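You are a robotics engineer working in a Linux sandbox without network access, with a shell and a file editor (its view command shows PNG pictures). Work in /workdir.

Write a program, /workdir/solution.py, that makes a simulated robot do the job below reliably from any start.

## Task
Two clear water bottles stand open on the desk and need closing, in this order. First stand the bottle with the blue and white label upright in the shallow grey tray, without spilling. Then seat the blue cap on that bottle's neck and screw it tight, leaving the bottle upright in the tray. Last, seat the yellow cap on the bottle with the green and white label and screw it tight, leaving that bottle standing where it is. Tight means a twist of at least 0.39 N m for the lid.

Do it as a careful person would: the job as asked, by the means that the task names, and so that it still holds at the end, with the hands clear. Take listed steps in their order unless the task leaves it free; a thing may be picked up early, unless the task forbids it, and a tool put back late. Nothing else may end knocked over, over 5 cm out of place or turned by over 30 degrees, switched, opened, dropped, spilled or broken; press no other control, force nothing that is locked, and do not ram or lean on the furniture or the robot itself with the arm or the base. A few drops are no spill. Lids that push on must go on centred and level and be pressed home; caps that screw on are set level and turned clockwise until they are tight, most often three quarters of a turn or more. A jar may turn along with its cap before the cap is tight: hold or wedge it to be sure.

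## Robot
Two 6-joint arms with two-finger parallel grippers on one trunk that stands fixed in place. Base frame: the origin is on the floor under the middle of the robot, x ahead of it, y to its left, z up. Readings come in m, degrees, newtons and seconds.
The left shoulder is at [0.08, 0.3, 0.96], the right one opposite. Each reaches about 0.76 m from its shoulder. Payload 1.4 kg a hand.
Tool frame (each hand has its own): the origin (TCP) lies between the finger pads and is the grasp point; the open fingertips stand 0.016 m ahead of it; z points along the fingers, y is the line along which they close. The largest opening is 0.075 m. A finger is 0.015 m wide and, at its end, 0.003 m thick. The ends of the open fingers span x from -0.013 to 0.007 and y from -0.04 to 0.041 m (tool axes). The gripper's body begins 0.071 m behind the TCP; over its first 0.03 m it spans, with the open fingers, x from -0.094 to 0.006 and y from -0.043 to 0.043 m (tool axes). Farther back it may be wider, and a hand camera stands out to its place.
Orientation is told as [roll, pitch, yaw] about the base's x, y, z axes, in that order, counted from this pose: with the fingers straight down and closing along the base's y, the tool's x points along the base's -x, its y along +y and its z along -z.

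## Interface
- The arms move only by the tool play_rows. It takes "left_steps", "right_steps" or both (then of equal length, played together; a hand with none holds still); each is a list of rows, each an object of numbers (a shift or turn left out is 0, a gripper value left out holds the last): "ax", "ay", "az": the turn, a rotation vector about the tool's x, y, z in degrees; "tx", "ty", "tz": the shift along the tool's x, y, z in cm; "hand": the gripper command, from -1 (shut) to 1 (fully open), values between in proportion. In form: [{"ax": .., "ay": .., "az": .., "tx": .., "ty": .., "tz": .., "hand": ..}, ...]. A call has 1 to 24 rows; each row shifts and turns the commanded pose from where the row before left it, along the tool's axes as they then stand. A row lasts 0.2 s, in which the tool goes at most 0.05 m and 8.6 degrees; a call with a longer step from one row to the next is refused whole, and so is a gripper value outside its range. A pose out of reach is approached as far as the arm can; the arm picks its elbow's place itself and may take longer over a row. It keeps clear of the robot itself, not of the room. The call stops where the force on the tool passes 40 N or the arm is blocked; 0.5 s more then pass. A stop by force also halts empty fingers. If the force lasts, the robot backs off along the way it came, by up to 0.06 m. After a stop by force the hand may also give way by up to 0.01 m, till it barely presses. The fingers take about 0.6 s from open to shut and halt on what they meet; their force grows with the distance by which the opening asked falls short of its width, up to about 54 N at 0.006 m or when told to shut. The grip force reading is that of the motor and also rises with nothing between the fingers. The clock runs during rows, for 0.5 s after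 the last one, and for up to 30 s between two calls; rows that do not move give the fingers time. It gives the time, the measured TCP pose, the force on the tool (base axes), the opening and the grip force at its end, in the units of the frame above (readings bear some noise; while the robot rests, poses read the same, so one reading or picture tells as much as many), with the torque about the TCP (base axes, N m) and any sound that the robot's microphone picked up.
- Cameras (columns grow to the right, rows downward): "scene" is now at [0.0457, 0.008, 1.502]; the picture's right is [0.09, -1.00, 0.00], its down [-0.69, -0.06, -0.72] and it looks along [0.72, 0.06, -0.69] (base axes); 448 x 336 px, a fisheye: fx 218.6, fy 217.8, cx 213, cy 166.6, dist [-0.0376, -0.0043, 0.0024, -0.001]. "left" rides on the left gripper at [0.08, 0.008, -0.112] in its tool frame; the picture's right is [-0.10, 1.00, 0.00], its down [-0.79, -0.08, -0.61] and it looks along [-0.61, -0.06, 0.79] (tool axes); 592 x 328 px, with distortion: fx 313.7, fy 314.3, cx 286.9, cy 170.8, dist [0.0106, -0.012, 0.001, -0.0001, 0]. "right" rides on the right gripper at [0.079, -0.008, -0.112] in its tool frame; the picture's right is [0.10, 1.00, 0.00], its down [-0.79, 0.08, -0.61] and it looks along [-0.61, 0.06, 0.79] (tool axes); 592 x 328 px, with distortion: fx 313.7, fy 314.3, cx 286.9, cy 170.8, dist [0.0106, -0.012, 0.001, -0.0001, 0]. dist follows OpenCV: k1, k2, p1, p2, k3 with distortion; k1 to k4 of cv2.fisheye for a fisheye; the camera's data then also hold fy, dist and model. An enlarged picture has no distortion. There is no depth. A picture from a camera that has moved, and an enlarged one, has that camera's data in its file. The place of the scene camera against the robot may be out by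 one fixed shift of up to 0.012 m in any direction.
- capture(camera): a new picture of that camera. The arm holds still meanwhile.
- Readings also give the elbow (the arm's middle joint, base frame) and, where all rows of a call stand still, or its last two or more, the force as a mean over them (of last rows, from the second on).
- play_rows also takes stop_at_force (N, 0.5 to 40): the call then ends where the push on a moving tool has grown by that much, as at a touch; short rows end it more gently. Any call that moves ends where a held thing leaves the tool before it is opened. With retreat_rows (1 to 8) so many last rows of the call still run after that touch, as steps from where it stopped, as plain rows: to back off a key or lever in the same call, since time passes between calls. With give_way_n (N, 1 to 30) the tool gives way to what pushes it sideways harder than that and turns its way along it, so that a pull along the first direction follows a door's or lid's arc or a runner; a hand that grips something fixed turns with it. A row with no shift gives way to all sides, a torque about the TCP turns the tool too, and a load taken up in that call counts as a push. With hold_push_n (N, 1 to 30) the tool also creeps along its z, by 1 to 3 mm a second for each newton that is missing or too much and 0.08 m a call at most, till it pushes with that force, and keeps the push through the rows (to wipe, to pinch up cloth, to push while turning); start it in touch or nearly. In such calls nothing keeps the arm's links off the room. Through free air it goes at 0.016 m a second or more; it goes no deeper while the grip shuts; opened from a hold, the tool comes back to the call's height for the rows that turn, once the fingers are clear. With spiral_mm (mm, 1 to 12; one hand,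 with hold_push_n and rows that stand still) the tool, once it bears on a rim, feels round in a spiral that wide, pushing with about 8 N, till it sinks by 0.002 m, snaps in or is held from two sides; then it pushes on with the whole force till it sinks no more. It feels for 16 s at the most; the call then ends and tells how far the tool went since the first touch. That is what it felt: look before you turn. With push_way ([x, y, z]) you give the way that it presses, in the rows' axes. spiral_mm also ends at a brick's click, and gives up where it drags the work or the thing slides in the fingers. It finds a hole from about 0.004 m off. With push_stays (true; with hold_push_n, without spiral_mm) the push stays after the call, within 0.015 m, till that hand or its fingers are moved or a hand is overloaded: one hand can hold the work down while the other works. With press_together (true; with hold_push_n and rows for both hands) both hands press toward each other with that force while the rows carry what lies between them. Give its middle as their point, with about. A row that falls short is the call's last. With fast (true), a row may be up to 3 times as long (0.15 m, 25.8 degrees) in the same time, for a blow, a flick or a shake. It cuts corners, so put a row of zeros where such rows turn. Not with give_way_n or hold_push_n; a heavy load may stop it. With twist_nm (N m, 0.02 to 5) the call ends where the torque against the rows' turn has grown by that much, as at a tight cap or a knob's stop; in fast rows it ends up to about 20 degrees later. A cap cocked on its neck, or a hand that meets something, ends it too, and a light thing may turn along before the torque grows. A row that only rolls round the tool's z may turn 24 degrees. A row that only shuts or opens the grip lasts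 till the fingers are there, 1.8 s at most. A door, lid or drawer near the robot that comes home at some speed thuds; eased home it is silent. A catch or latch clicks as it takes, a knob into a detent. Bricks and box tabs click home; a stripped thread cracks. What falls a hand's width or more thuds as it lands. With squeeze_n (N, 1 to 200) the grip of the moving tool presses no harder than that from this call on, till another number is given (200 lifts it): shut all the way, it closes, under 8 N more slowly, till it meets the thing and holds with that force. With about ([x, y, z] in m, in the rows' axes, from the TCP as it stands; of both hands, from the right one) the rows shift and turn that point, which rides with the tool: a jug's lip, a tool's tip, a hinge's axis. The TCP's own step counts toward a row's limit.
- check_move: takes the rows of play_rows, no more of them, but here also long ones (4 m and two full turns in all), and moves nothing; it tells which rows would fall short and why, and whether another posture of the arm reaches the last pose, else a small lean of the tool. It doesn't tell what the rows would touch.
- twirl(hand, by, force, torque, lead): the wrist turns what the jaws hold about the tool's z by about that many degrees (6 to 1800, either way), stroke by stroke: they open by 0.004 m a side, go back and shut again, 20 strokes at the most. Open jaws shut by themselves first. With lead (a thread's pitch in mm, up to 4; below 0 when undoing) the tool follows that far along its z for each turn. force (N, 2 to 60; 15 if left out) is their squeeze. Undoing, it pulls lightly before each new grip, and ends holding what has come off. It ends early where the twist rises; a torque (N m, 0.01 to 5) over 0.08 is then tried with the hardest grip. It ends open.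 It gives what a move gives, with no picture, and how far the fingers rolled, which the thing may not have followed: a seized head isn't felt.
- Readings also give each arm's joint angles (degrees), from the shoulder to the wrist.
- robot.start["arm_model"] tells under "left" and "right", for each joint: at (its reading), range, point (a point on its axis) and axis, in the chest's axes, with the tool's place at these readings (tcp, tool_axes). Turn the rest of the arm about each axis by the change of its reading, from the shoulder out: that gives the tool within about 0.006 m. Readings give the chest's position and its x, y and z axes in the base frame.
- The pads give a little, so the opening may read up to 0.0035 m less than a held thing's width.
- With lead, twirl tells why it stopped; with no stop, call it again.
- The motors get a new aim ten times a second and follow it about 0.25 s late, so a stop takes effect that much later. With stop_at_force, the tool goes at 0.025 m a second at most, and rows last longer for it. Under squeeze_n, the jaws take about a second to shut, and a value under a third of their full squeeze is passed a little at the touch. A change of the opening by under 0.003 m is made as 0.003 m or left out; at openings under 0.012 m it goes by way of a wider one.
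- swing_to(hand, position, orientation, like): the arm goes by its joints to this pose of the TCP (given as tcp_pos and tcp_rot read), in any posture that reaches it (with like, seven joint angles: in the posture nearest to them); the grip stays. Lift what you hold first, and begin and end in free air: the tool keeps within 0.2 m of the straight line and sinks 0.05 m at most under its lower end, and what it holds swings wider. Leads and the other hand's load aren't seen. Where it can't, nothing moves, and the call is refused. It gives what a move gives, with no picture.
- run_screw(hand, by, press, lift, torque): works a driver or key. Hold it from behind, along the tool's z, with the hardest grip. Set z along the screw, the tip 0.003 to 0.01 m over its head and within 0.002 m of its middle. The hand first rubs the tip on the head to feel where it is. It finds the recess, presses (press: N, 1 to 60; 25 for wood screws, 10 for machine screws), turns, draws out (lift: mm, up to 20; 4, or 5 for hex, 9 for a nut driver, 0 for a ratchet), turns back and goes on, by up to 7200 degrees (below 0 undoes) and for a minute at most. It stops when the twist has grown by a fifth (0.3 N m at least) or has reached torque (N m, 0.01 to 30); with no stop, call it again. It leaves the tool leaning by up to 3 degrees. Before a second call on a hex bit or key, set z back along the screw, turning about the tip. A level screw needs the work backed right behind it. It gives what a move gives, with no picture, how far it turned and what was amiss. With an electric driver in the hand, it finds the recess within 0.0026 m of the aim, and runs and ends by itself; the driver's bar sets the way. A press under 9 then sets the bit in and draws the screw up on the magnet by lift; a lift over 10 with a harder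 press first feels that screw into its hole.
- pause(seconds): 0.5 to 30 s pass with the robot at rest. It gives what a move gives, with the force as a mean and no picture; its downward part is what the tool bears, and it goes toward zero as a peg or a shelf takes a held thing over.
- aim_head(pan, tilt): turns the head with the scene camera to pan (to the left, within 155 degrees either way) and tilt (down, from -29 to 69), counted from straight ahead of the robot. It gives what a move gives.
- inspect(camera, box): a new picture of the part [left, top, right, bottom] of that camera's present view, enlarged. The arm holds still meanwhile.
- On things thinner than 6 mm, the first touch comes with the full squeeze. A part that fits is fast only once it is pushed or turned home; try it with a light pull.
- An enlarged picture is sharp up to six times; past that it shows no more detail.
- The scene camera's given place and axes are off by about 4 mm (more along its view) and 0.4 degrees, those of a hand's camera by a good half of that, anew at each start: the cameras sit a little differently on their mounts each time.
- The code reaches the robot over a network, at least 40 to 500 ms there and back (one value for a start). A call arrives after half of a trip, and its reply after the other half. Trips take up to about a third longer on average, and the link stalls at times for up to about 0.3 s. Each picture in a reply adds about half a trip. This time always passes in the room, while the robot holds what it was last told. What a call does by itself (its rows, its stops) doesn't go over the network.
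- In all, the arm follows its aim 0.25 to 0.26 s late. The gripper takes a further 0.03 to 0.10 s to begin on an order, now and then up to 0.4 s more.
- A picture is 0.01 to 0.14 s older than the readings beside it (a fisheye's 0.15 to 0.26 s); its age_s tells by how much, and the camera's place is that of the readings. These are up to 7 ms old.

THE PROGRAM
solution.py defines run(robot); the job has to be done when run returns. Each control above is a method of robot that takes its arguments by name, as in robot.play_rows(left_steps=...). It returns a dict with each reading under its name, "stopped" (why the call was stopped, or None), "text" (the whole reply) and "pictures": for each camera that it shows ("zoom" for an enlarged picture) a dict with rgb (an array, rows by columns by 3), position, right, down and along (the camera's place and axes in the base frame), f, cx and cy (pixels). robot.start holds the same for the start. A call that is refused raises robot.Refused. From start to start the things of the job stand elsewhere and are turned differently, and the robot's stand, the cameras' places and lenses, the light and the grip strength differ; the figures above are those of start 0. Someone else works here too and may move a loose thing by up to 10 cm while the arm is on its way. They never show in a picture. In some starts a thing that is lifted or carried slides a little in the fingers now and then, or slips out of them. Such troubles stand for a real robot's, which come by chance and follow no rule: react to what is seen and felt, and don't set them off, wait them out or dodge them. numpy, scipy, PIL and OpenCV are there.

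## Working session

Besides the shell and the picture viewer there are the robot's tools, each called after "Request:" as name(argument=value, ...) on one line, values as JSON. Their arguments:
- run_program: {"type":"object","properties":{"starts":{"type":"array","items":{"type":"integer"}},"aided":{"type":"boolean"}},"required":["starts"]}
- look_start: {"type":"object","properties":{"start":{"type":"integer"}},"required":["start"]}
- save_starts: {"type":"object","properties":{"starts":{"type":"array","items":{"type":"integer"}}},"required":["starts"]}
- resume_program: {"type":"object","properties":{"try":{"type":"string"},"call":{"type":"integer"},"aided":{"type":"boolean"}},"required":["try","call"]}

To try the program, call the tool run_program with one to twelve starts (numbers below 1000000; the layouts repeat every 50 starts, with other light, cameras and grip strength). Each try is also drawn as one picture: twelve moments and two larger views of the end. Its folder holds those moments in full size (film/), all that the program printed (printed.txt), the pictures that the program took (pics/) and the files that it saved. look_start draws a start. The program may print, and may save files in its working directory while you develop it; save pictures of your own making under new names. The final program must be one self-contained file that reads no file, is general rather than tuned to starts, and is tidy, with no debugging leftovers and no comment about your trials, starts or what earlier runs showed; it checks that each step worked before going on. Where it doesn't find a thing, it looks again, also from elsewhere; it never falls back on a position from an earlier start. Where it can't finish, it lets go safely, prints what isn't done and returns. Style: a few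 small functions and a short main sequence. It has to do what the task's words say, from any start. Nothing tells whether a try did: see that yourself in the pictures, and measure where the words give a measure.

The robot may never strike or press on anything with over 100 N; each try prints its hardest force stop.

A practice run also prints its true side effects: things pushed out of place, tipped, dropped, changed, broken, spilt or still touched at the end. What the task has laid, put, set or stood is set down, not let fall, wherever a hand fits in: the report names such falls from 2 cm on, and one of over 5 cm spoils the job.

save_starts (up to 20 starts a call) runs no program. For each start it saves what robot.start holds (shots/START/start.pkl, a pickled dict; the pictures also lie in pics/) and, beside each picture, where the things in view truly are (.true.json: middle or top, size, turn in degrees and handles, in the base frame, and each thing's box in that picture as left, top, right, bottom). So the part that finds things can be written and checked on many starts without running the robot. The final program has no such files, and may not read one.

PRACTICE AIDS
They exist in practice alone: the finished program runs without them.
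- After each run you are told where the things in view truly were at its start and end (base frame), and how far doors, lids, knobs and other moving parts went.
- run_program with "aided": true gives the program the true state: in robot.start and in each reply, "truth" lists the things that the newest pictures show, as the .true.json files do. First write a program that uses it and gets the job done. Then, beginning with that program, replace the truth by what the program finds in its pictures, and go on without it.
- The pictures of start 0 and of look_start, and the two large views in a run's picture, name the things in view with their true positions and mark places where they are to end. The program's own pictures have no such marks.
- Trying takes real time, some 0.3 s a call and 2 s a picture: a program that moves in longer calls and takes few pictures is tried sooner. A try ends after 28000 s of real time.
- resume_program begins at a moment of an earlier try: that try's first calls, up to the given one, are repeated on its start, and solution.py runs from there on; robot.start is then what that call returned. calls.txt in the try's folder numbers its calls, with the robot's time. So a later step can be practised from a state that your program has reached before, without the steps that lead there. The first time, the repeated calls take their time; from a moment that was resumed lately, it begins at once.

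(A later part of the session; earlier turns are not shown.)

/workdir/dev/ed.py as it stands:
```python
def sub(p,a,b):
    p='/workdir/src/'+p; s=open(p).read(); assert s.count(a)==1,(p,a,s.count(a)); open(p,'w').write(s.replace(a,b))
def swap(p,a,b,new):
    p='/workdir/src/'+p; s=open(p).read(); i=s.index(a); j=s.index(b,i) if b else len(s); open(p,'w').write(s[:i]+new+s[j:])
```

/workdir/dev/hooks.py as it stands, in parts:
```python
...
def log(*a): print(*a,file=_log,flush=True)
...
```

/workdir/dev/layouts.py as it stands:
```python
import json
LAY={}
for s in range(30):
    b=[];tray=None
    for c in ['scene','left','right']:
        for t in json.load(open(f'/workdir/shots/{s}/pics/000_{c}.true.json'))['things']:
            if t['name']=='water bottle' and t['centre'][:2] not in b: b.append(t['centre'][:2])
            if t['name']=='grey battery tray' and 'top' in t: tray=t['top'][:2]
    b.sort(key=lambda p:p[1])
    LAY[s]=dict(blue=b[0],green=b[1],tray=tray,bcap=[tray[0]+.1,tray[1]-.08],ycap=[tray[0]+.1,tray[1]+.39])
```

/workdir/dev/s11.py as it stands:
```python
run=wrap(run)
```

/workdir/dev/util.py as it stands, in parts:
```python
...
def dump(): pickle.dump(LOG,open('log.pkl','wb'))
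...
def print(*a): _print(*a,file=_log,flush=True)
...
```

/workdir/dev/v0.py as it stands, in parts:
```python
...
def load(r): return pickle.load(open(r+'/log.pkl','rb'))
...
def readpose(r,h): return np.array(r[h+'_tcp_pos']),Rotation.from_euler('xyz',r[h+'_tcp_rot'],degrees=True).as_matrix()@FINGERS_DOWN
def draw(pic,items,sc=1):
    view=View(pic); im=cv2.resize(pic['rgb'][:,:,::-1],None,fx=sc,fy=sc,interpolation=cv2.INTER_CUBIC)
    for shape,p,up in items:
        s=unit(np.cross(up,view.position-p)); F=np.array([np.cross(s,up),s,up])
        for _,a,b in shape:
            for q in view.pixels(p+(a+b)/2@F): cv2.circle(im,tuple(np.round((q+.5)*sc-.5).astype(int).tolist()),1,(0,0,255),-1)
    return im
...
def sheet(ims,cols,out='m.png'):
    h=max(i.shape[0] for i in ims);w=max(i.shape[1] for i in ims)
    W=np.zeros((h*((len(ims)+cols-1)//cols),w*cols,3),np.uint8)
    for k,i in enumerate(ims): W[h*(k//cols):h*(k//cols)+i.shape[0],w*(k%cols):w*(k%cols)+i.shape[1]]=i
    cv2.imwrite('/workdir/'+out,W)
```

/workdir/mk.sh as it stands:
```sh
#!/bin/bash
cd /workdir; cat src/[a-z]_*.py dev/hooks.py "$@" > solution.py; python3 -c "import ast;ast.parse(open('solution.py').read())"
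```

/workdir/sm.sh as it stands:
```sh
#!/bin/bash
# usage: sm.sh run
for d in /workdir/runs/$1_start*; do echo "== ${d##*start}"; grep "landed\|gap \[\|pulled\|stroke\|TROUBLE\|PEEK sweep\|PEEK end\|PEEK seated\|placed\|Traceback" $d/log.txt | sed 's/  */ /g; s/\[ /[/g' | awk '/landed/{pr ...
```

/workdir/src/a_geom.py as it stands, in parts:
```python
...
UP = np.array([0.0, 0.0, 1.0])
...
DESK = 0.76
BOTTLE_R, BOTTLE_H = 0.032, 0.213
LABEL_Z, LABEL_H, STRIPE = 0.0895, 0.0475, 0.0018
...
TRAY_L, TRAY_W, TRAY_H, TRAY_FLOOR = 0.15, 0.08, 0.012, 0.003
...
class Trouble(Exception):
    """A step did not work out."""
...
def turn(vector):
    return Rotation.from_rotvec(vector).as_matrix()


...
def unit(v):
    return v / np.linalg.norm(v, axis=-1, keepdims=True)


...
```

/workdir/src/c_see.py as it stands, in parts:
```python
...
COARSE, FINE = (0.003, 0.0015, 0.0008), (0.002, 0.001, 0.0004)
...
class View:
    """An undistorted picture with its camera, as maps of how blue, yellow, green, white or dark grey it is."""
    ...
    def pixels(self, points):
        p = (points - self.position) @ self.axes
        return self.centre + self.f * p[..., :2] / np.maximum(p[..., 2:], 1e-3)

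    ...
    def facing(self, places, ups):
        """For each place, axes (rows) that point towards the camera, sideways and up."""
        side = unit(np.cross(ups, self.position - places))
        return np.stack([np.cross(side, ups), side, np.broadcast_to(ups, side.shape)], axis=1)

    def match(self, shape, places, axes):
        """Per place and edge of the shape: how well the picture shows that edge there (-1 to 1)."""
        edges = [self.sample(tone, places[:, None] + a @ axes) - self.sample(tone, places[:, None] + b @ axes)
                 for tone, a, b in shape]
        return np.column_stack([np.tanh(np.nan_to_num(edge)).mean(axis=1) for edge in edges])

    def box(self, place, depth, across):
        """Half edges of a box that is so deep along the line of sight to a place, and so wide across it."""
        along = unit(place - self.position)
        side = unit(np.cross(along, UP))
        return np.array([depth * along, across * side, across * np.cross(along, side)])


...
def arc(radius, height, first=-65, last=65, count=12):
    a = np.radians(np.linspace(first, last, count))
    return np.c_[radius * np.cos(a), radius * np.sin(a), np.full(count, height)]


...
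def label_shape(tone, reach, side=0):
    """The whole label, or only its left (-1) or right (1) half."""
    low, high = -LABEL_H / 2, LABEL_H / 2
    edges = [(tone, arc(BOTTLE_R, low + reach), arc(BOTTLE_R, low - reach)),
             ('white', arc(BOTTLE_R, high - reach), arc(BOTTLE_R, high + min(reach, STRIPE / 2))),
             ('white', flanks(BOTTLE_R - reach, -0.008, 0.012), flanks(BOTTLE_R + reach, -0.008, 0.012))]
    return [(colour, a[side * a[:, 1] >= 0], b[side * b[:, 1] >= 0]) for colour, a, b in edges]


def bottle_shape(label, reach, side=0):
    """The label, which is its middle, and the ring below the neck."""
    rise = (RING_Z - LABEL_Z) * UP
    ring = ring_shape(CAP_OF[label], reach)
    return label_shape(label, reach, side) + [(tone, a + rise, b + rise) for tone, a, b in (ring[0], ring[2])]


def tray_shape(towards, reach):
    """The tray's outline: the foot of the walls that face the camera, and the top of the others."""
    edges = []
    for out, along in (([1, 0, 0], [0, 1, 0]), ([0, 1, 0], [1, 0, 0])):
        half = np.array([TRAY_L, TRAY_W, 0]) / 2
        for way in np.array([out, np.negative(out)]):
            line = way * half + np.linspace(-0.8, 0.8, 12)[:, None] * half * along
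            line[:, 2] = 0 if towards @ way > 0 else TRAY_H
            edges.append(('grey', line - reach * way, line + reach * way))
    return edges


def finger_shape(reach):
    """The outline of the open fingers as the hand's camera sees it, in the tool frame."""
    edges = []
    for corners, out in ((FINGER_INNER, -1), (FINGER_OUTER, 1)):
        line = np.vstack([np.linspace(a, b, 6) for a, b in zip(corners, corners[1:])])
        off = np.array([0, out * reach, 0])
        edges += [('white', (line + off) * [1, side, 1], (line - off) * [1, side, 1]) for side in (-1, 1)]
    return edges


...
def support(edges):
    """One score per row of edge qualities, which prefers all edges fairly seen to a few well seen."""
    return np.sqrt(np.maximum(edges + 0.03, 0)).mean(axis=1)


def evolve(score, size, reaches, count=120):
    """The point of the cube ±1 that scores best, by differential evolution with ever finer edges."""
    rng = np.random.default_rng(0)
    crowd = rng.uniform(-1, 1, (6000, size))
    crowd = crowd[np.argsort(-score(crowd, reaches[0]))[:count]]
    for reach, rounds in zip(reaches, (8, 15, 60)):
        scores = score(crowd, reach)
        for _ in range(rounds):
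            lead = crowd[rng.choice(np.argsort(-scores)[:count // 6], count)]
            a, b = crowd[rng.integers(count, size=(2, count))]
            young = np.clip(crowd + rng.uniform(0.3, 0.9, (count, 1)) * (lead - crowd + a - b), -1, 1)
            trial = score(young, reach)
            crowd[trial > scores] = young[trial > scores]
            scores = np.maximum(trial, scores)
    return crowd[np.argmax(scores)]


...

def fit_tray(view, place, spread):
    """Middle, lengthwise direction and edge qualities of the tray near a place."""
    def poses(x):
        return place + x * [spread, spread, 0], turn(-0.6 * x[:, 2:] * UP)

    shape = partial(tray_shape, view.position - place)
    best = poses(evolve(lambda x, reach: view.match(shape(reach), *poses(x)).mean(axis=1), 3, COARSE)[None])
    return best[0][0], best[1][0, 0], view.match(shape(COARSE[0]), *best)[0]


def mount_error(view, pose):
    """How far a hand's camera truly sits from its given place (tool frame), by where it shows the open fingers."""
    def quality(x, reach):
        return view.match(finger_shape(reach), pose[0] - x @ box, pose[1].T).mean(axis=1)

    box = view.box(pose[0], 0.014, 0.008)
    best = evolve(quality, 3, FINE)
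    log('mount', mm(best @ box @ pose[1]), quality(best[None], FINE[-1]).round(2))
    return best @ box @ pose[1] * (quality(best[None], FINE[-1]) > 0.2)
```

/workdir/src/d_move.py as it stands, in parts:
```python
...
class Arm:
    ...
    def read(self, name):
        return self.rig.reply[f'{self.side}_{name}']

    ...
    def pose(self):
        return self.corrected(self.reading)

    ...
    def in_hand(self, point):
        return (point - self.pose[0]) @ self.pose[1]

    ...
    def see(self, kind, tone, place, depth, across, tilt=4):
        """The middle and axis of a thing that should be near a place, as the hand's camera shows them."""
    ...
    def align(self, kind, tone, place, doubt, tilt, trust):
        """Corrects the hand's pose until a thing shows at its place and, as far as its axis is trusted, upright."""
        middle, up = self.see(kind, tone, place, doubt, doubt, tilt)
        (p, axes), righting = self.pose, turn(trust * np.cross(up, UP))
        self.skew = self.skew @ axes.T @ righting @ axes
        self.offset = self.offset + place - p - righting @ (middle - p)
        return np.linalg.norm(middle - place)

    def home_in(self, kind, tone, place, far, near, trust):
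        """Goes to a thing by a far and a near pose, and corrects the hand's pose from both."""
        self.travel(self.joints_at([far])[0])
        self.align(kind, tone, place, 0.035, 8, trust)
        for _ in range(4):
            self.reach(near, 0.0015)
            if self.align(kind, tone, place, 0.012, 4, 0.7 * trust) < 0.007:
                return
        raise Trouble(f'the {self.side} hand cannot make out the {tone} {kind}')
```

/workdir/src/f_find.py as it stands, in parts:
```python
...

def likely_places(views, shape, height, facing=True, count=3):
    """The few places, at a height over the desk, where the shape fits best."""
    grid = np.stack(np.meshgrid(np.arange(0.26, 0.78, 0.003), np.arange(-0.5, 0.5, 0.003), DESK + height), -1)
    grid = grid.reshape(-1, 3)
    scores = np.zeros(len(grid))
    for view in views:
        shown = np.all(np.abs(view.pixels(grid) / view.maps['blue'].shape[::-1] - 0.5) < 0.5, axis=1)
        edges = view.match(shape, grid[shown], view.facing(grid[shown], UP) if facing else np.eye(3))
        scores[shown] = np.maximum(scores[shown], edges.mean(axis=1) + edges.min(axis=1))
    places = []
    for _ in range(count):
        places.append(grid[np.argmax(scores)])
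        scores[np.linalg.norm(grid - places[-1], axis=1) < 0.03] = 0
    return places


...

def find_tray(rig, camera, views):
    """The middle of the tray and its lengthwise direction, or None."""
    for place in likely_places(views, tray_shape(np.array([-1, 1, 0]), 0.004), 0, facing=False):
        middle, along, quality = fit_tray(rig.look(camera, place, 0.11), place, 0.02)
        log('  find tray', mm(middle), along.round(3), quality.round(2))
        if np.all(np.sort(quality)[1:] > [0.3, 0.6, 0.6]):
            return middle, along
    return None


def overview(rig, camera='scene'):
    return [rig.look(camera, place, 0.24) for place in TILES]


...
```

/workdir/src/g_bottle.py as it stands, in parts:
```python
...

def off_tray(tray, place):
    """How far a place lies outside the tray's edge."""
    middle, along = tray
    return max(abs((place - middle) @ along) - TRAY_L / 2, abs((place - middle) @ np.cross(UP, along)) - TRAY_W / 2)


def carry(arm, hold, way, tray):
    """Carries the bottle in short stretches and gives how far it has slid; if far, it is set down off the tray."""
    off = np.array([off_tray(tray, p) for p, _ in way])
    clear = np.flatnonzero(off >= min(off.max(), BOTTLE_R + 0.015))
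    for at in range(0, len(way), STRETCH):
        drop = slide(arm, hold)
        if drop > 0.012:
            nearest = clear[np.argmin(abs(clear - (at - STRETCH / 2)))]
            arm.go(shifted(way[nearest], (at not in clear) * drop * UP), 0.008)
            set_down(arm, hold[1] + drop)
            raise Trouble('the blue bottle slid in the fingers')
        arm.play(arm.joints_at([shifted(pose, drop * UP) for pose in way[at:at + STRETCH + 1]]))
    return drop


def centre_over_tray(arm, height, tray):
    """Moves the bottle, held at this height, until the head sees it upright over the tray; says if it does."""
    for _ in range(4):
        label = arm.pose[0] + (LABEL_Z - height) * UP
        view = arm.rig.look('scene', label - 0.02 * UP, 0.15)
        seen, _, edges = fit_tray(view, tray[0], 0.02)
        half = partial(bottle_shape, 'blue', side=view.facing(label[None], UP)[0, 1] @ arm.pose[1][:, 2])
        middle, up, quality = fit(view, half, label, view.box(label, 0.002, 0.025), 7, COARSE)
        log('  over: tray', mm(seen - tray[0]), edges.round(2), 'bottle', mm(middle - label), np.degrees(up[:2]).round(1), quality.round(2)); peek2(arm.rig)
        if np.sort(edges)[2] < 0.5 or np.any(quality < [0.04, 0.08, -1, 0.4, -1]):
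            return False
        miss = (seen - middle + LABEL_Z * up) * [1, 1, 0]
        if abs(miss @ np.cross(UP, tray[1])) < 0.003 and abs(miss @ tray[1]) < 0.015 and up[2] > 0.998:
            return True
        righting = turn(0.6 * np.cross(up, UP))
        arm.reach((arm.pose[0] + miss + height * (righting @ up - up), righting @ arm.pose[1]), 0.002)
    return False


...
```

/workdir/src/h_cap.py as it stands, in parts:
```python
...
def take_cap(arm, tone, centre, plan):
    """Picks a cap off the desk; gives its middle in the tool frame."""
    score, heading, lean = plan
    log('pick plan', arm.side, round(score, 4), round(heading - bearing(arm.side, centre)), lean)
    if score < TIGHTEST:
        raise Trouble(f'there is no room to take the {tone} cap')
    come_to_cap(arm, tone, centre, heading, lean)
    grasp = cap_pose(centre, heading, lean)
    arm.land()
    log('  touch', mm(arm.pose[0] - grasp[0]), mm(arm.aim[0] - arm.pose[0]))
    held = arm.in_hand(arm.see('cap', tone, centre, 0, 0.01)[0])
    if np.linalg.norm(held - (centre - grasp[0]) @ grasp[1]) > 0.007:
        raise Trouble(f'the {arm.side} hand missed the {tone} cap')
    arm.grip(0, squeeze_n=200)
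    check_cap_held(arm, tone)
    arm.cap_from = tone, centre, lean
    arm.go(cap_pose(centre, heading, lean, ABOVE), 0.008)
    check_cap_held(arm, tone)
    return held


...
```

View /workdir/m.png

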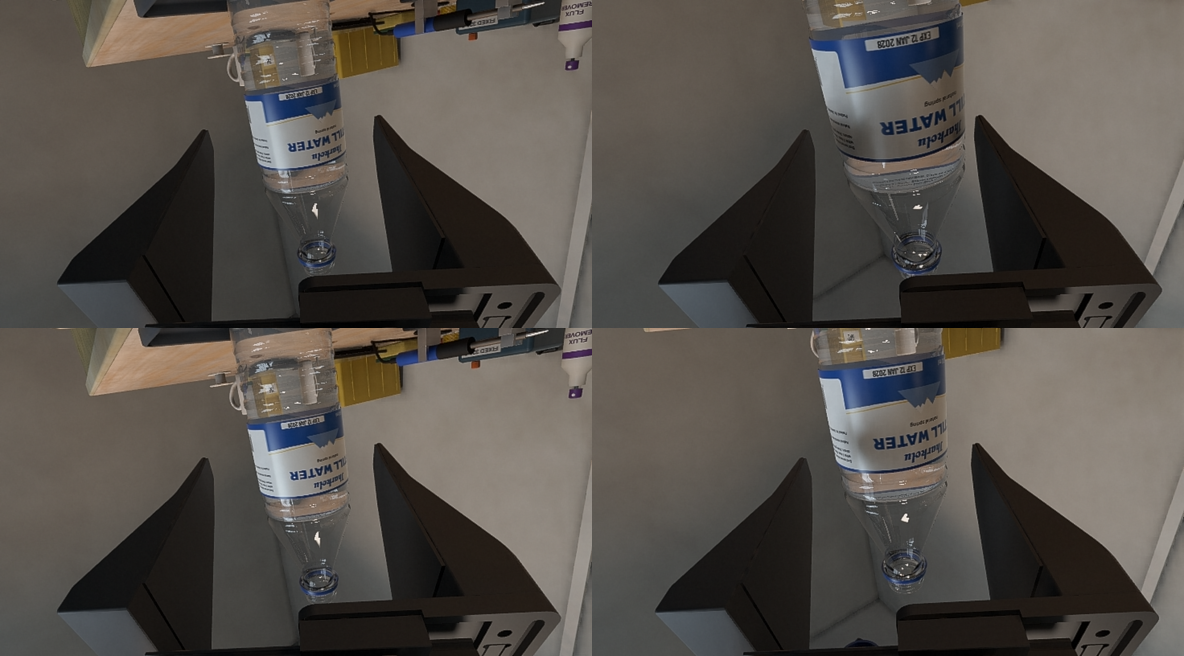

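```bash
cd /workdir; nproc; cat > dev/v26.py <<'E'
exec(open('/workdir/dev/v0.py').read())
import re
items=[]
for r in sorted(glob.glob('runs/03[567]*')):
    L={e['n']:e for e in load(r)}
    for l in open(r+'/log.txt'):
        m=re.match(r'\s+see (\w+) \[(\d+)\].* off \[([^\]]*)\]',l)
        if not m: continue
        kind,n=m.group(1),int(m.group(2)); e=L[n]
        if kind!='bottle' or any(float(x) for x in m.group(3).split()): continue
        p,_=readpose(e['read'],e['cam'])
        bs=[t for t in e['truth'] if t['name']=='water bottle']
        if not bs: continue
        t=min(bs,key=lambda t:np.linalg.norm(np.array(t['centre'])-p)); c=np.array(t['centre'])
        if np.linalg.norm(c-p)>.15: continue
        s=int(r.split('start')[1])%50
        items.append((r,n,e['pic'],c,s))
exec(open('dev/layouts.py').read())
out=[]
for r,n,pic,c,s in items:
    label='green' if np.linalg.norm(c[:2]-LAY[s]['green'])<.025 else 'blue'
    out.append((r[5:],n,pic,np.r_[c[:2],DESK+LABEL_Z],label))
pickle.dump(out,open('/tmp/far.pkl','wb')); print(len(out))
E
python3 dev/v26.py; cat > dev/v27.py <<'E'
exec(open('/workdir/dev/v0.py').read())
from multiprocessing import Pool
cv2.setNumThreads(1)
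D=pickle.load(open('/tmp/far.pkl','rb'))
def ev(score,size,reaches,count=120,seed=0,n0=6000,rounds=(8,15,60),top=6,tribes=1):
    rng=np.random.default_rng(seed)
    crowd=rng.uniform(-1,1,(n0,size)); crowd=crowd[np.argsort(-score(crowd,reaches[0]))[:count]]
    for reach,rs in zip(reaches,rounds):
        scores=score(crowd,reach)
        for _ in range(rs):
            lead=crowd[rng.choice(np.argsort(-scores)[:count//top],count)]
            a,b=crowd[rng.integers(count,size=(2,count))]
            young=np.clip(crowd+rng.uniform(.3,.9,(count,1))*(lead-crowd+a-b),-1,1)
            trial=score(young,reach); crowd[trial>scores]=young[trial>scores]; scores=np.maximum(trial,scores)
    return crowd[np.argmax(scores)],scores.max()
V={'now':dict(),'long':dict(rounds=(40,25,50)),'big':dict(n0=20000,count=240,rounds=(30,25,50)),'wide':dict(rounds=(30,25,50),top=3)}
def one(it):
    r,n,pic,place,label=it; view=View(pic); box=view.box(place,.035,.035)
    shapes={k:bottle_shape(label,k) for k in COARSE}
    def score(x,reach):
        p=place+x[:,:3]@box; return support(view.match(shapes[reach],p,view.facing(p,unit(UP+np.radians(8)*x[:,3:]@np.eye(3)[:2]))))
    res={}
    for k,o in V.items():
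        t=time.process_time(); res[k]=[ev(score,5,COARSE,seed=s,**o) for s in range(3)]; res[k+'t']=(time.process_time()-t)/3
    return r,n,res
if __name__=='__main__':
    with Pool() as P: R=P.map(one,D)
    for k in V:
        bad=0;tot=0;which=[]
        for r,n,res in R:
            bx,bs=max((x for j in V for x in res[j]),key=lambda t:t[1])
            for x,s in res[k]:
                tot+=1
                if np.linalg.norm((x-bx)[:3])*35>6: bad+=1; which.append(f'{r}:{n}:{s-bs:.2f}')
        print(k,bad,tot,'t',round(np.mean([res[k+'t'] for _,_,res in R]),2),which[:8])
E
time python3 dev/v27.py
```

```text
2
97
now 4 291 t 0.2 ['036_start11:122:-0.07', '036_start2:104:-0.05', '036_start2:104:-0.05', '037_start2:96:-0.05']
long 15 291 t 0.25 ['035_start54:236:-0.11', '036_start11:236:-0.07', '036_start17:262:-0.07', '036_start2:104:-0.05', '036_start2:104:-0.05', '036_start2:104:-0.05', '036_start20:207:-0.07', '036_start20:207:-0.08']
big 10 291 t 0.52 ['036_start11:236:-0.06', '036_start2:104:-0.05', '036_start2:104:-0.05', '036_start2:104:-0.05', '036_start24:312:-0.07', '037_start127:285:-0.06', '037_start127:285:-0.06', '037_start2:96:-0.05']
wide 9 291 t 0.23 ['036_start11:236:-0.06', '036_start11:236:-0.07', '036_start2:104:-0.06', '036_start2:104:-0.06', '036_start2:104:-0.05', '037_start127:285:-0.06', '037_start2:96:-0.05', '037_start2:96:-0.05']
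real	3m10.821s
user	5m41.330s
sys	0m11.187s
```

```bash
cd /workdir; python3 - <<'E'
s=open('dev/v27.py').read()
s=s.replace("V={'now':dict(),'long':dict(rounds=(40,25,50)),'big':dict(n0=20000,count=240,rounds=(30,25,50)),'wide':dict(rounds=(30,25,50),top=3)}",
"V={'now':dict(),'short':dict(rounds=(3,15,60)),'shortwide':dict(rounds=(3,15,90),top=2),'bigshort':dict(n0=12000,count=240,rounds=(4,15,70),top=3)}\nD=[d for i,d in enumerate(D) if i%3==0 or f'{d[0]}:{d[1]}' in '036_start11:122 036_start2:104 037_start2:96 035_start54:236 036_start11:236 036_start17:262 036_start20:207 036_start24:312 037_start127:285 037_start122:98 037_start122:154']")
s=s.replace("for s in range(3)]; res[k+'t']=(time.process_time()-t)/3","for s in range(6)]; res[k+'t']=(time.process_time()-t)/6")
open('dev/v27.py','w').write(s)
E
time python3 dev/v27.py
```

```text
now 9 240 t 0.24 ['036_start11:122:-0.07', '036_start2:104:-0.05', '036_start2:104:-0.05', '036_start2:104:-0.05', '036_start2:104:-0.05', '037_start2:96:-0.05', '037_start2:96:-0.05', '037_start2:96:-0.05']
short 9 240 t 0.22 ['035_start50:233:-0.06', '036_start2:104:-0.05', '036_start2:104:-0.05', '037_start122:154:-0.10', '037_start2:96:-0.05', '037_start2:96:-0.05', '037_start2:96:-0.05', '037_start2:96:-0.05']
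shortwide 6 240 t 0.27 ['036_start2:104:-0.05', '036_start2:104:-0.05', '036_start2:104:-0.05', '037_start2:96:-0.05', '037_start2:96:-0.05', '037_start2:96:-0.05']
bigshort 5 240 t 0.45 ['036_start2:104:-0.05', '036_start2:104:-0.05', '037_start2:96:-0.05', '037_start2:96:-0.05', '037_start2:96:-0.05']
real	2m41.144s
user	4m36.155s
sys	0m9.700s
```

```bash
cd /workdir; grep "see bottle" runs/037_start2/log.txt | sed -n 3,6p | cut -c1-190; cat > dev/v28.py <<'E'
exec(open('/workdir/dev/v27.py').read().split("if __name__")[0])
ims=[]
for it in D:
    r,n,pic,place,label=it
    if f'{r}:{n}' not in('037_start2:96',): continue
    view=View(pic); box=view.box(place,.035,.035); _,_,res=one(it)
    al=sorted([x for k in V for x in res[k]],key=lambda t:-t[1])
    for x,s in (al[0],al[-1]):
        p=place+x[:3]@box; up=unit(UP+np.radians(8)*x[3:]@np.eye(3)[:2])
        print(x*[35,35,35,8,8],s,view.match(bottle_shape(label,.0008),p[None],view.facing(p[None],up[None])))
        ims.append(draw(pic,[(bottle_shape(label,.0008),p,up)],2)[:,300:900])
sheet(ims,2)
E
python3 dev/v28.py
```

```text
  see bottle [96] [ -2.8  11.  -12.9] [ 2.3 -0.6] [0.5  0.69 0.2  0.21 0.18] tool [-3.1  6.6 93.1] off [0. 0. 0.] [0. 0. 0.]
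  see bottle [99] [2.9 0.7 0.9] [ 0.4 -0.1] [0.48 0.68 0.27 0.17 0.17] tool [10.4  2.2 58.7] off [  2.2 -10.8  10.3] [-0.3 -1.6  1.1]
  see bottle [232] [ -3.8   2.7 -16.6] [0.6 3.3] [0.66 0.55 0.5  0.1  0.09] tool [ -0.3   0.9 101.8] off [0. 0. 0.] [0. 0. 0.]
  see bottle [234] [ 0.7 -1.1 -1.1] [ 2.3 -0.8] [0.63 0.52 0.54 0.12 0.09] tool [12.2 -1.  57.9] off [ 3.6 -3.8 13. ] [-0.4 -2.1  1.6]
[-2.552  -8.2583 16.0575  2.3433 -0.6311] 0.60111856 [[0.5002 0.6948 0.1985 0.2041 0.1855]]
[20.6661 -6.3481 11.4888 -0.4584  4.8801] 0.5538834 [[0.329  0.3366 0.3079 0.1874 0.2375]]
```

View /workdir/m.png

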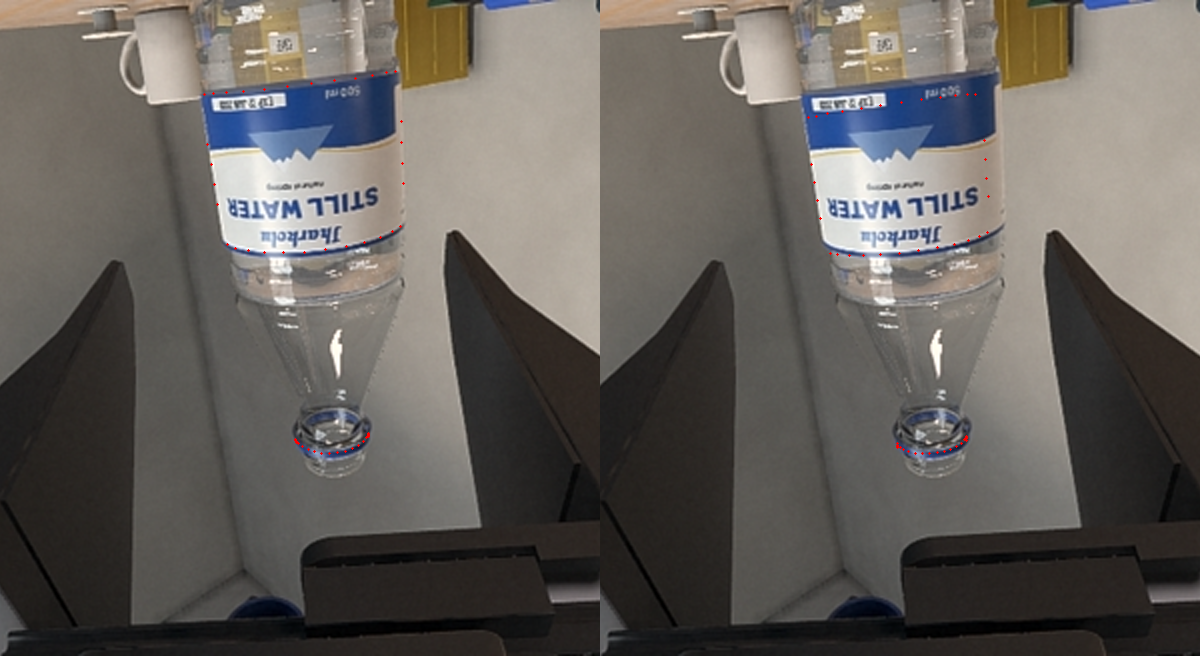

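```bash
cd /workdir; python3 - <<'E'
exec(open('/workdir/dev/ed.py').read())
sub('c_see.py',"edges = [(tone, arc(BOTTLE_R, low + reach), arc(BOTTLE_R, low - reach)),","edges = [(tone, arc(BOTTLE_R, low + min(reach, STRIPE * 0.8)), arc(BOTTLE_R, low - reach)),")
s=open('dev/v27.py').read()
s=s.replace("'short':dict(rounds=(3,15,60)),","")
s+="""
    dep=[max((x for j in V for x in res[j]),key=lambda t:t[1])[0]*[35,35,35,8,8] for _,_,res in R]; print(np.min(dep,0),np.max(dep,0),np.std(dep,0))
"""
open('dev/v27.py','w').write(s)
E
time python3 dev/v27.py
```

```text
now 10 240 t 0.2 ['036_start2:104:-0.05', '036_start2:104:-0.05', '036_start2:104:-0.05', '036_start2:104:-0.05', '036_start2:104:-0.05', '036_start2:104:-0.05', '037_start2:96:-0.05', '037_start2:96:-0.05']
shortwide 6 240 t 0.23 ['036_start2:104:-0.05', '036_start2:104:-0.05', '036_start2:104:-0.05', '036_start2:104:-0.05', '037_start2:96:-0.05', '037_start2:96:-0.05']
bigshort 3 240 t 0.38 ['036_start2:104:-0.05', '036_start2:104:-0.05', '037_start2:96:-0.05']
[ -6.8265 -14.6366 -33.1419  -6.0368  -3.436 ] [ 8.0858 17.6854 21.5013  6.8591  6.8313] [ 3.5525  7.6276 13.1888  2.617   2.2219]
real	1m41.836s
user	3m10.126s
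sys	0m7.423s
```

```bash
cd /workdir; python3 - <<'E'
exec(open('/workdir/dev/ed.py').read())
sub('c_see.py',"low + min(reach, STRIPE * 0.8))","low + reach)")
sub('c_see.py',"count=120","count=240"); sub('c_see.py',"(6000, size)","(12000, size)"); sub('c_see.py',"(8, 15, 60)","(4, 15, 70)"); sub('c_see.py',"count // 6","count // 3")
sub('d_move.py',"middle, up = self.see(kind, tone, place, doubt, doubt, tilt)","middle, up = self.see(kind, tone, place, min(doubt, 0.02), doubt, tilt)")
sub('d_move.py',"self.align(kind, tone, place, 0.035, 8, trust)","self.align(kind, tone, place, 0.042, 9, trust)")
sub('h_cap.py','''    held = arm.in_hand(arm.see('cap', tone, centre, 0, 0.01)[0])
    if np.linalg.norm(held - (centre - grasp[0]) @ grasp[1]) > 0.007:
        raise Trouble(f'the {arm.side} hand missed the {tone} cap')
''','''    seen, _ = arm.see('cap', tone, centre, 0, 0.01)
    if np.linalg.norm((seen - centre + grasp[0] - arm.pose[0])[:2]) > 0.007:
        raise Trouble(f'the {arm.side} hand missed the {tone} cap')
    held = arm.in_hand(seen)
''')
# tray at any heading
swap('c_see.py','def tray_shape(','def finger_shape','''def tray_shape(towards, reach):
    """The tray's outline in its own axes: the foot of the walls that face towards the camera, the top of the others."""
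    edges = []
    for out, along in (([1, 0, 0], [0, 1, 0]), ([0, 1, 0], [1, 0, 0])):
        half = np.array([TRAY_L, TRAY_W, 0]) / 2
        for way in np.array([out, np.negative(out)]):
            line = way * half + np.linspace(-0.8, 0.8, 12)[:, None] * half * along
            line[:, 2] = 0 if towards @ way > 0 else TRAY_H
            edges.append(('grey', line - reach * way, line + reach * way))
    return edges


''')
swap('c_see.py','def fit_tray(','def mount_error','''def fit_tray(view, place, axes):
    """Middle, axes (rows) and edge qualities of the tray, from a guess at the first two."""
    def poses(x):
        return place + x * [0.02, 0.02, 0], axes @ turn(0.3 * x[:, 2:] * UP)

    shape = partial(tray_shape, axes @ (view.position - place))
    best = poses(evolve(lambda x, reach: view.match(shape(reach), *poses(x)).mean(axis=1), 3, COARSE)[None])
    return best[0][0], best[1][0], view.match(shape(COARSE[0]), *best)[0]


''')
sub('f_find.py',"def likely_places(views, shape, height, facing=True, count=3):\n    \"\"\"The few places, at a height over the desk, where the shape fits best.\"\"\"",
 "def likely_places(views, shape, height, axes=None, count=3):\n    \"\"\"The few places, at a height over the desk, where a shape with these axes, or a round one, fits best.\"\"\"")
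sub('f_find.py',"view.facing(grid[shown], UP) if facing else np.eye(3))","view.facing(grid[shown], UP) if axes is None else axes)")
swap('f_find.py','def find_tray(','def overview','''def find_tray(rig, camera, views):
    """The middle of the tray and its axes (rows, the lengthwise one first), or None."""
    for heading in sorted(range(-75, 91, 15), key=abs):
        guess = turn(np.radians(heading) * UP)
        for place in likely_places(views, tray_shape(guess @ [-1, 1, 0], 0.004), 0, guess, 1):
            middle, axes, quality = fit_tray(rig.look(camera, place, 0.11), place, guess)
            log('  find tray', heading, mm(middle), axes[0].round(3), quality.round(2))
            if np.all(np.sort(quality)[1:] > [0.3, 0.6, 0.6]):
                return middle, axes
    return None


''')
swap('g_bottle.py','def off_tray(','def carry(','''def off_tray(tray, place):
    """How far a place lies outside the tray's edge."""
    middle, axes = tray
    return max(np.abs(axes[:2] @ (place - middle)) - [TRAY_L / 2, TRAY_W / 2])


''')
sub('g_bottle.py',"fit_tray(view, tray[0], 0.02)","fit_tray(view, *tray)")
sub('g_bottle.py',"if abs(miss @ np.cross(UP, tray[1])) < 0.003 and abs(miss @ tray[1]) < 0.015 and up[2] > 0.998:","if np.all(np.abs(tray[1][:2] @ miss) < [0.015, 0.003]) and up[2] > 0.998:")
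E
cat > dev/v29.py <<'E'
exec(open('/workdir/dev/v0.py').read())
def log(*a): print(*a)
def mm(v): return np.round(1000*np.asarray(v,float),1)
L=load('runs/037_start125'); views=[View(e['pic']) for e in L if e['n'] in(55,56,57)]
class G:
    def look(s,c,p,r): return min(views,key=lambda v:np.linalg.norm(v.pixels(p)-224))
t=time.time(); print(find_tray(G(),'scene',views),time.time()-t)
E
python3 dev/v29.py
```

```text
  find tray 0 [663.6 -92.7 760. ] [ 0.998 -0.056  0.   ] [0.39 0.29 0.32 0.49]
  find tray -15 [752.  299.9 760. ] [0.978 0.211 0.   ] [0.45 0.17 0.42 0.23]
  find tray 15 [ 430.4 -212.   760. ] [ 0.91  -0.414  0.   ] [0.91 0.78 0.91 0.92]
(array([ 0.4304, -0.212 ,  0.76  ]), array([[ 0.9101, -0.4143,  0.    ],
       [ 0.4143,  0.9101,  0.    ],
       [ 0.    ,  0.    ,  1.    ]])) 4.147810459136963
```

```bash
cd /workdir; ./mk.sh dev/s11.py; python3 - <<'E'
import glob,re,numpy as np
for r in sorted(glob.glob('runs/02[67]*')+glob.glob('runs/03[567]*')):
    ls=[l for l in open(r+'/log.txt') if not l.startswith(('    reach','  route'))]; out=[]
    sl=[float(l.split()[1]) for l in ls if l.startswith('  slide')]
    for a,b in zip(ls,ls[1:]):
        if 'see ring' in a and 'see cap' in b:
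            f=[np.array([float(x) for x in s.split()]) for s in re.findall(r'\[([^\]]*)\]',b)]
            if np.linalg.norm(f[1])>3.3 or np.linalg.norm(f[2])>4: out.append((f[1].tolist(),f[2].tolist()))
    jumps=[b for a,b in zip(sl,sl[1:]) if b-a>3]
    if out or jumps: print(r[5:],'bottle',jumps,'cap',out)
E
./sm.sh 037 | cut -c1-200 | grep -v "^==" | grep -c "L9"; for d in runs/037_start*; do echo -n "${d##*start}: "; grep "PEEK turned\|PEEK seated" $d/log.txt | sed 's/  */ /g; s/\[ /[/g' | awk '{gsub(/\]/,"",$7); printf " %s/%s", $7,$9}'; echo; done | sed 's/\.\//\//g' | cut -c1-220
```

```text
026_start18 bottle [] cap [([3.8, -2.8, 0.5], [-0.9, 1.2])]
026_start4 bottle [] cap [([-2.7, 2.3, 0.3], [0.3, 0.4])]
026_start7 bottle [] cap [([-1.6, 3.0, -0.4], [-0.2, 2.7])]
027_start8 bottle [] cap [([4.0, -2.5, 0.2], [-1.8, 1.6])]
035_start13 bottle [5.0] cap []
035_start9 bottle [4.0, 2.0, 6.5] cap []
036_start17 bottle [8.5] cap []
036_start19 bottle [] cap [([-0.1, 4.0, -0.1], [0.5, 0.0])]
036_start24 bottle [-0.5] cap []
037_start105 bottle [2.5] cap []
037_start107 bottle [5.0] cap []
037_start125 bottle [6.5] cap []
037_start127 bottle [26.5] cap []
22
105:  871/1 871/1 871/1 871/1 871/1 871/1 871/0 867/1 867/1 867/1 867/1 867/1 867/1 867/0
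107:  871/2 871/2 871/2 871/2 871/3 871/2 871/1 867/2 867/2 867/2 867/2 867/2 867/1 867/1
118:  870/1 871/1 870/1 870/0 870/0 870/0 871/1 867/2 867/3 867/3 867/3 867/3 867/3 867/2
122:  871/1 871/1 870/1 871/1 871/1 871/2 871/2 867/1 867/1 867/1 867/1 867/1 867/1 867/1
125: 
126:  871/3 871/3 871/2 871/2 871/1 871/1 871/1 867/1 867/1 867/2 867/1 867/1 867/1 867/0
127:  871/3 871/1 871/2 871/1 871/1 871/2 871/1 867/1 867/2 867/2 867/2 867/2 867/2 867/2
129:  870/0 871/1 871/1 870/1 870/1 871/0 871/1 866/0 867/0 867/0 867/0 867/0 867/0 867/0
2:  870/0 871/1 870/0 870/0 870/0 871/0 871/0 867/1 867/1 867/1 867/2 867/2 867/2 867/1
21:  871/1 871/1 871/1 870/0 870/0 871/0 871/0 867/2 867/2 867/2 867/2 867/2 867/1 867/1
50:  871/1 871/1 871/1 871/1 871/1 871/2 871/2 867/2 867/2 867/2 867/2 867/2 867/3 867/3
73:  871/3 871/2 871/2 871/2 871/2 872/4 872/4 867/2 867/2 867/2 867/2 867/2 867/2 867/1
```

```bash
cd /workdir; ls; wc -l src/*.py dev/hooks.py dev/s11.py; cat mk.sh lg.sh sm.sh
```

```text
dev
lay.py
lg.sh
m.png
m1.png
mk.sh
pics
runs
shots
sm.sh
solution.py
src
src_old1
src_old2
src_old3
src_old4
src_old5
start0
   68 src/a_geom.py
  131 src/b_arm.py
  173 src/c_see.py
  174 src/d_move.py
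   54 src/e_rig.py
   95 src/f_find.py
  162 src/g_bottle.py
   97 src/h_cap.py
  168 src/i_close.py
   48 src/j_main.py
   48 dev/hooks.py
    1 dev/s11.py
 1219 total
#!/bin/bash
cd /workdir; cat src/[a-z]_*.py dev/hooks.py "$@" > solution.py; python3 -c "import ast;ast.parse(open('solution.py').read())"
#!/bin/bash
# usage: lg.sh run start [extra grep -v pattern]
grep -v "^    reach\|park miss${3:+\\|$3}" /workdir/runs/$1_start$2/log.txt | sed 's/ off \[.*//; s/; the commanded pose is now the measured one//; s/  */ /g; s/\[ /[/g' | cut -c1-175
#!/bin/bash
# usage: sm.sh run
for d in /workdir/runs/$1_start*; do echo "== ${d##*start}"; grep "landed\|gap \[\|pulled\|stroke\|TROUBLE\|PEEK sweep\|PEEK end\|PEEK seated\|placed\|Traceback" $d/log.txt | sed 's/  */ /g; s/\[ /[/g' | awk '/landed/{printf "L%s ",$2} /gap/{i=index($0,"down"); split(substr($0,i+5),a,"]"); printf "g%s] ",a[1]} /sweep/{i=index($0,"rise"); split(substr($0,i+5),a,"rel"); printf "T%s| ", a[1]} /pulled/{printf "pull %s ",$2} /stroke/{printf "s%s%s ",$2,substr($3,1,1); if($3=="True"&&t){printf "\n"}; t=($3=="True")} /TROUBLE|Traceback/{print} /placed/{p=$0} END{print p}'; done
```

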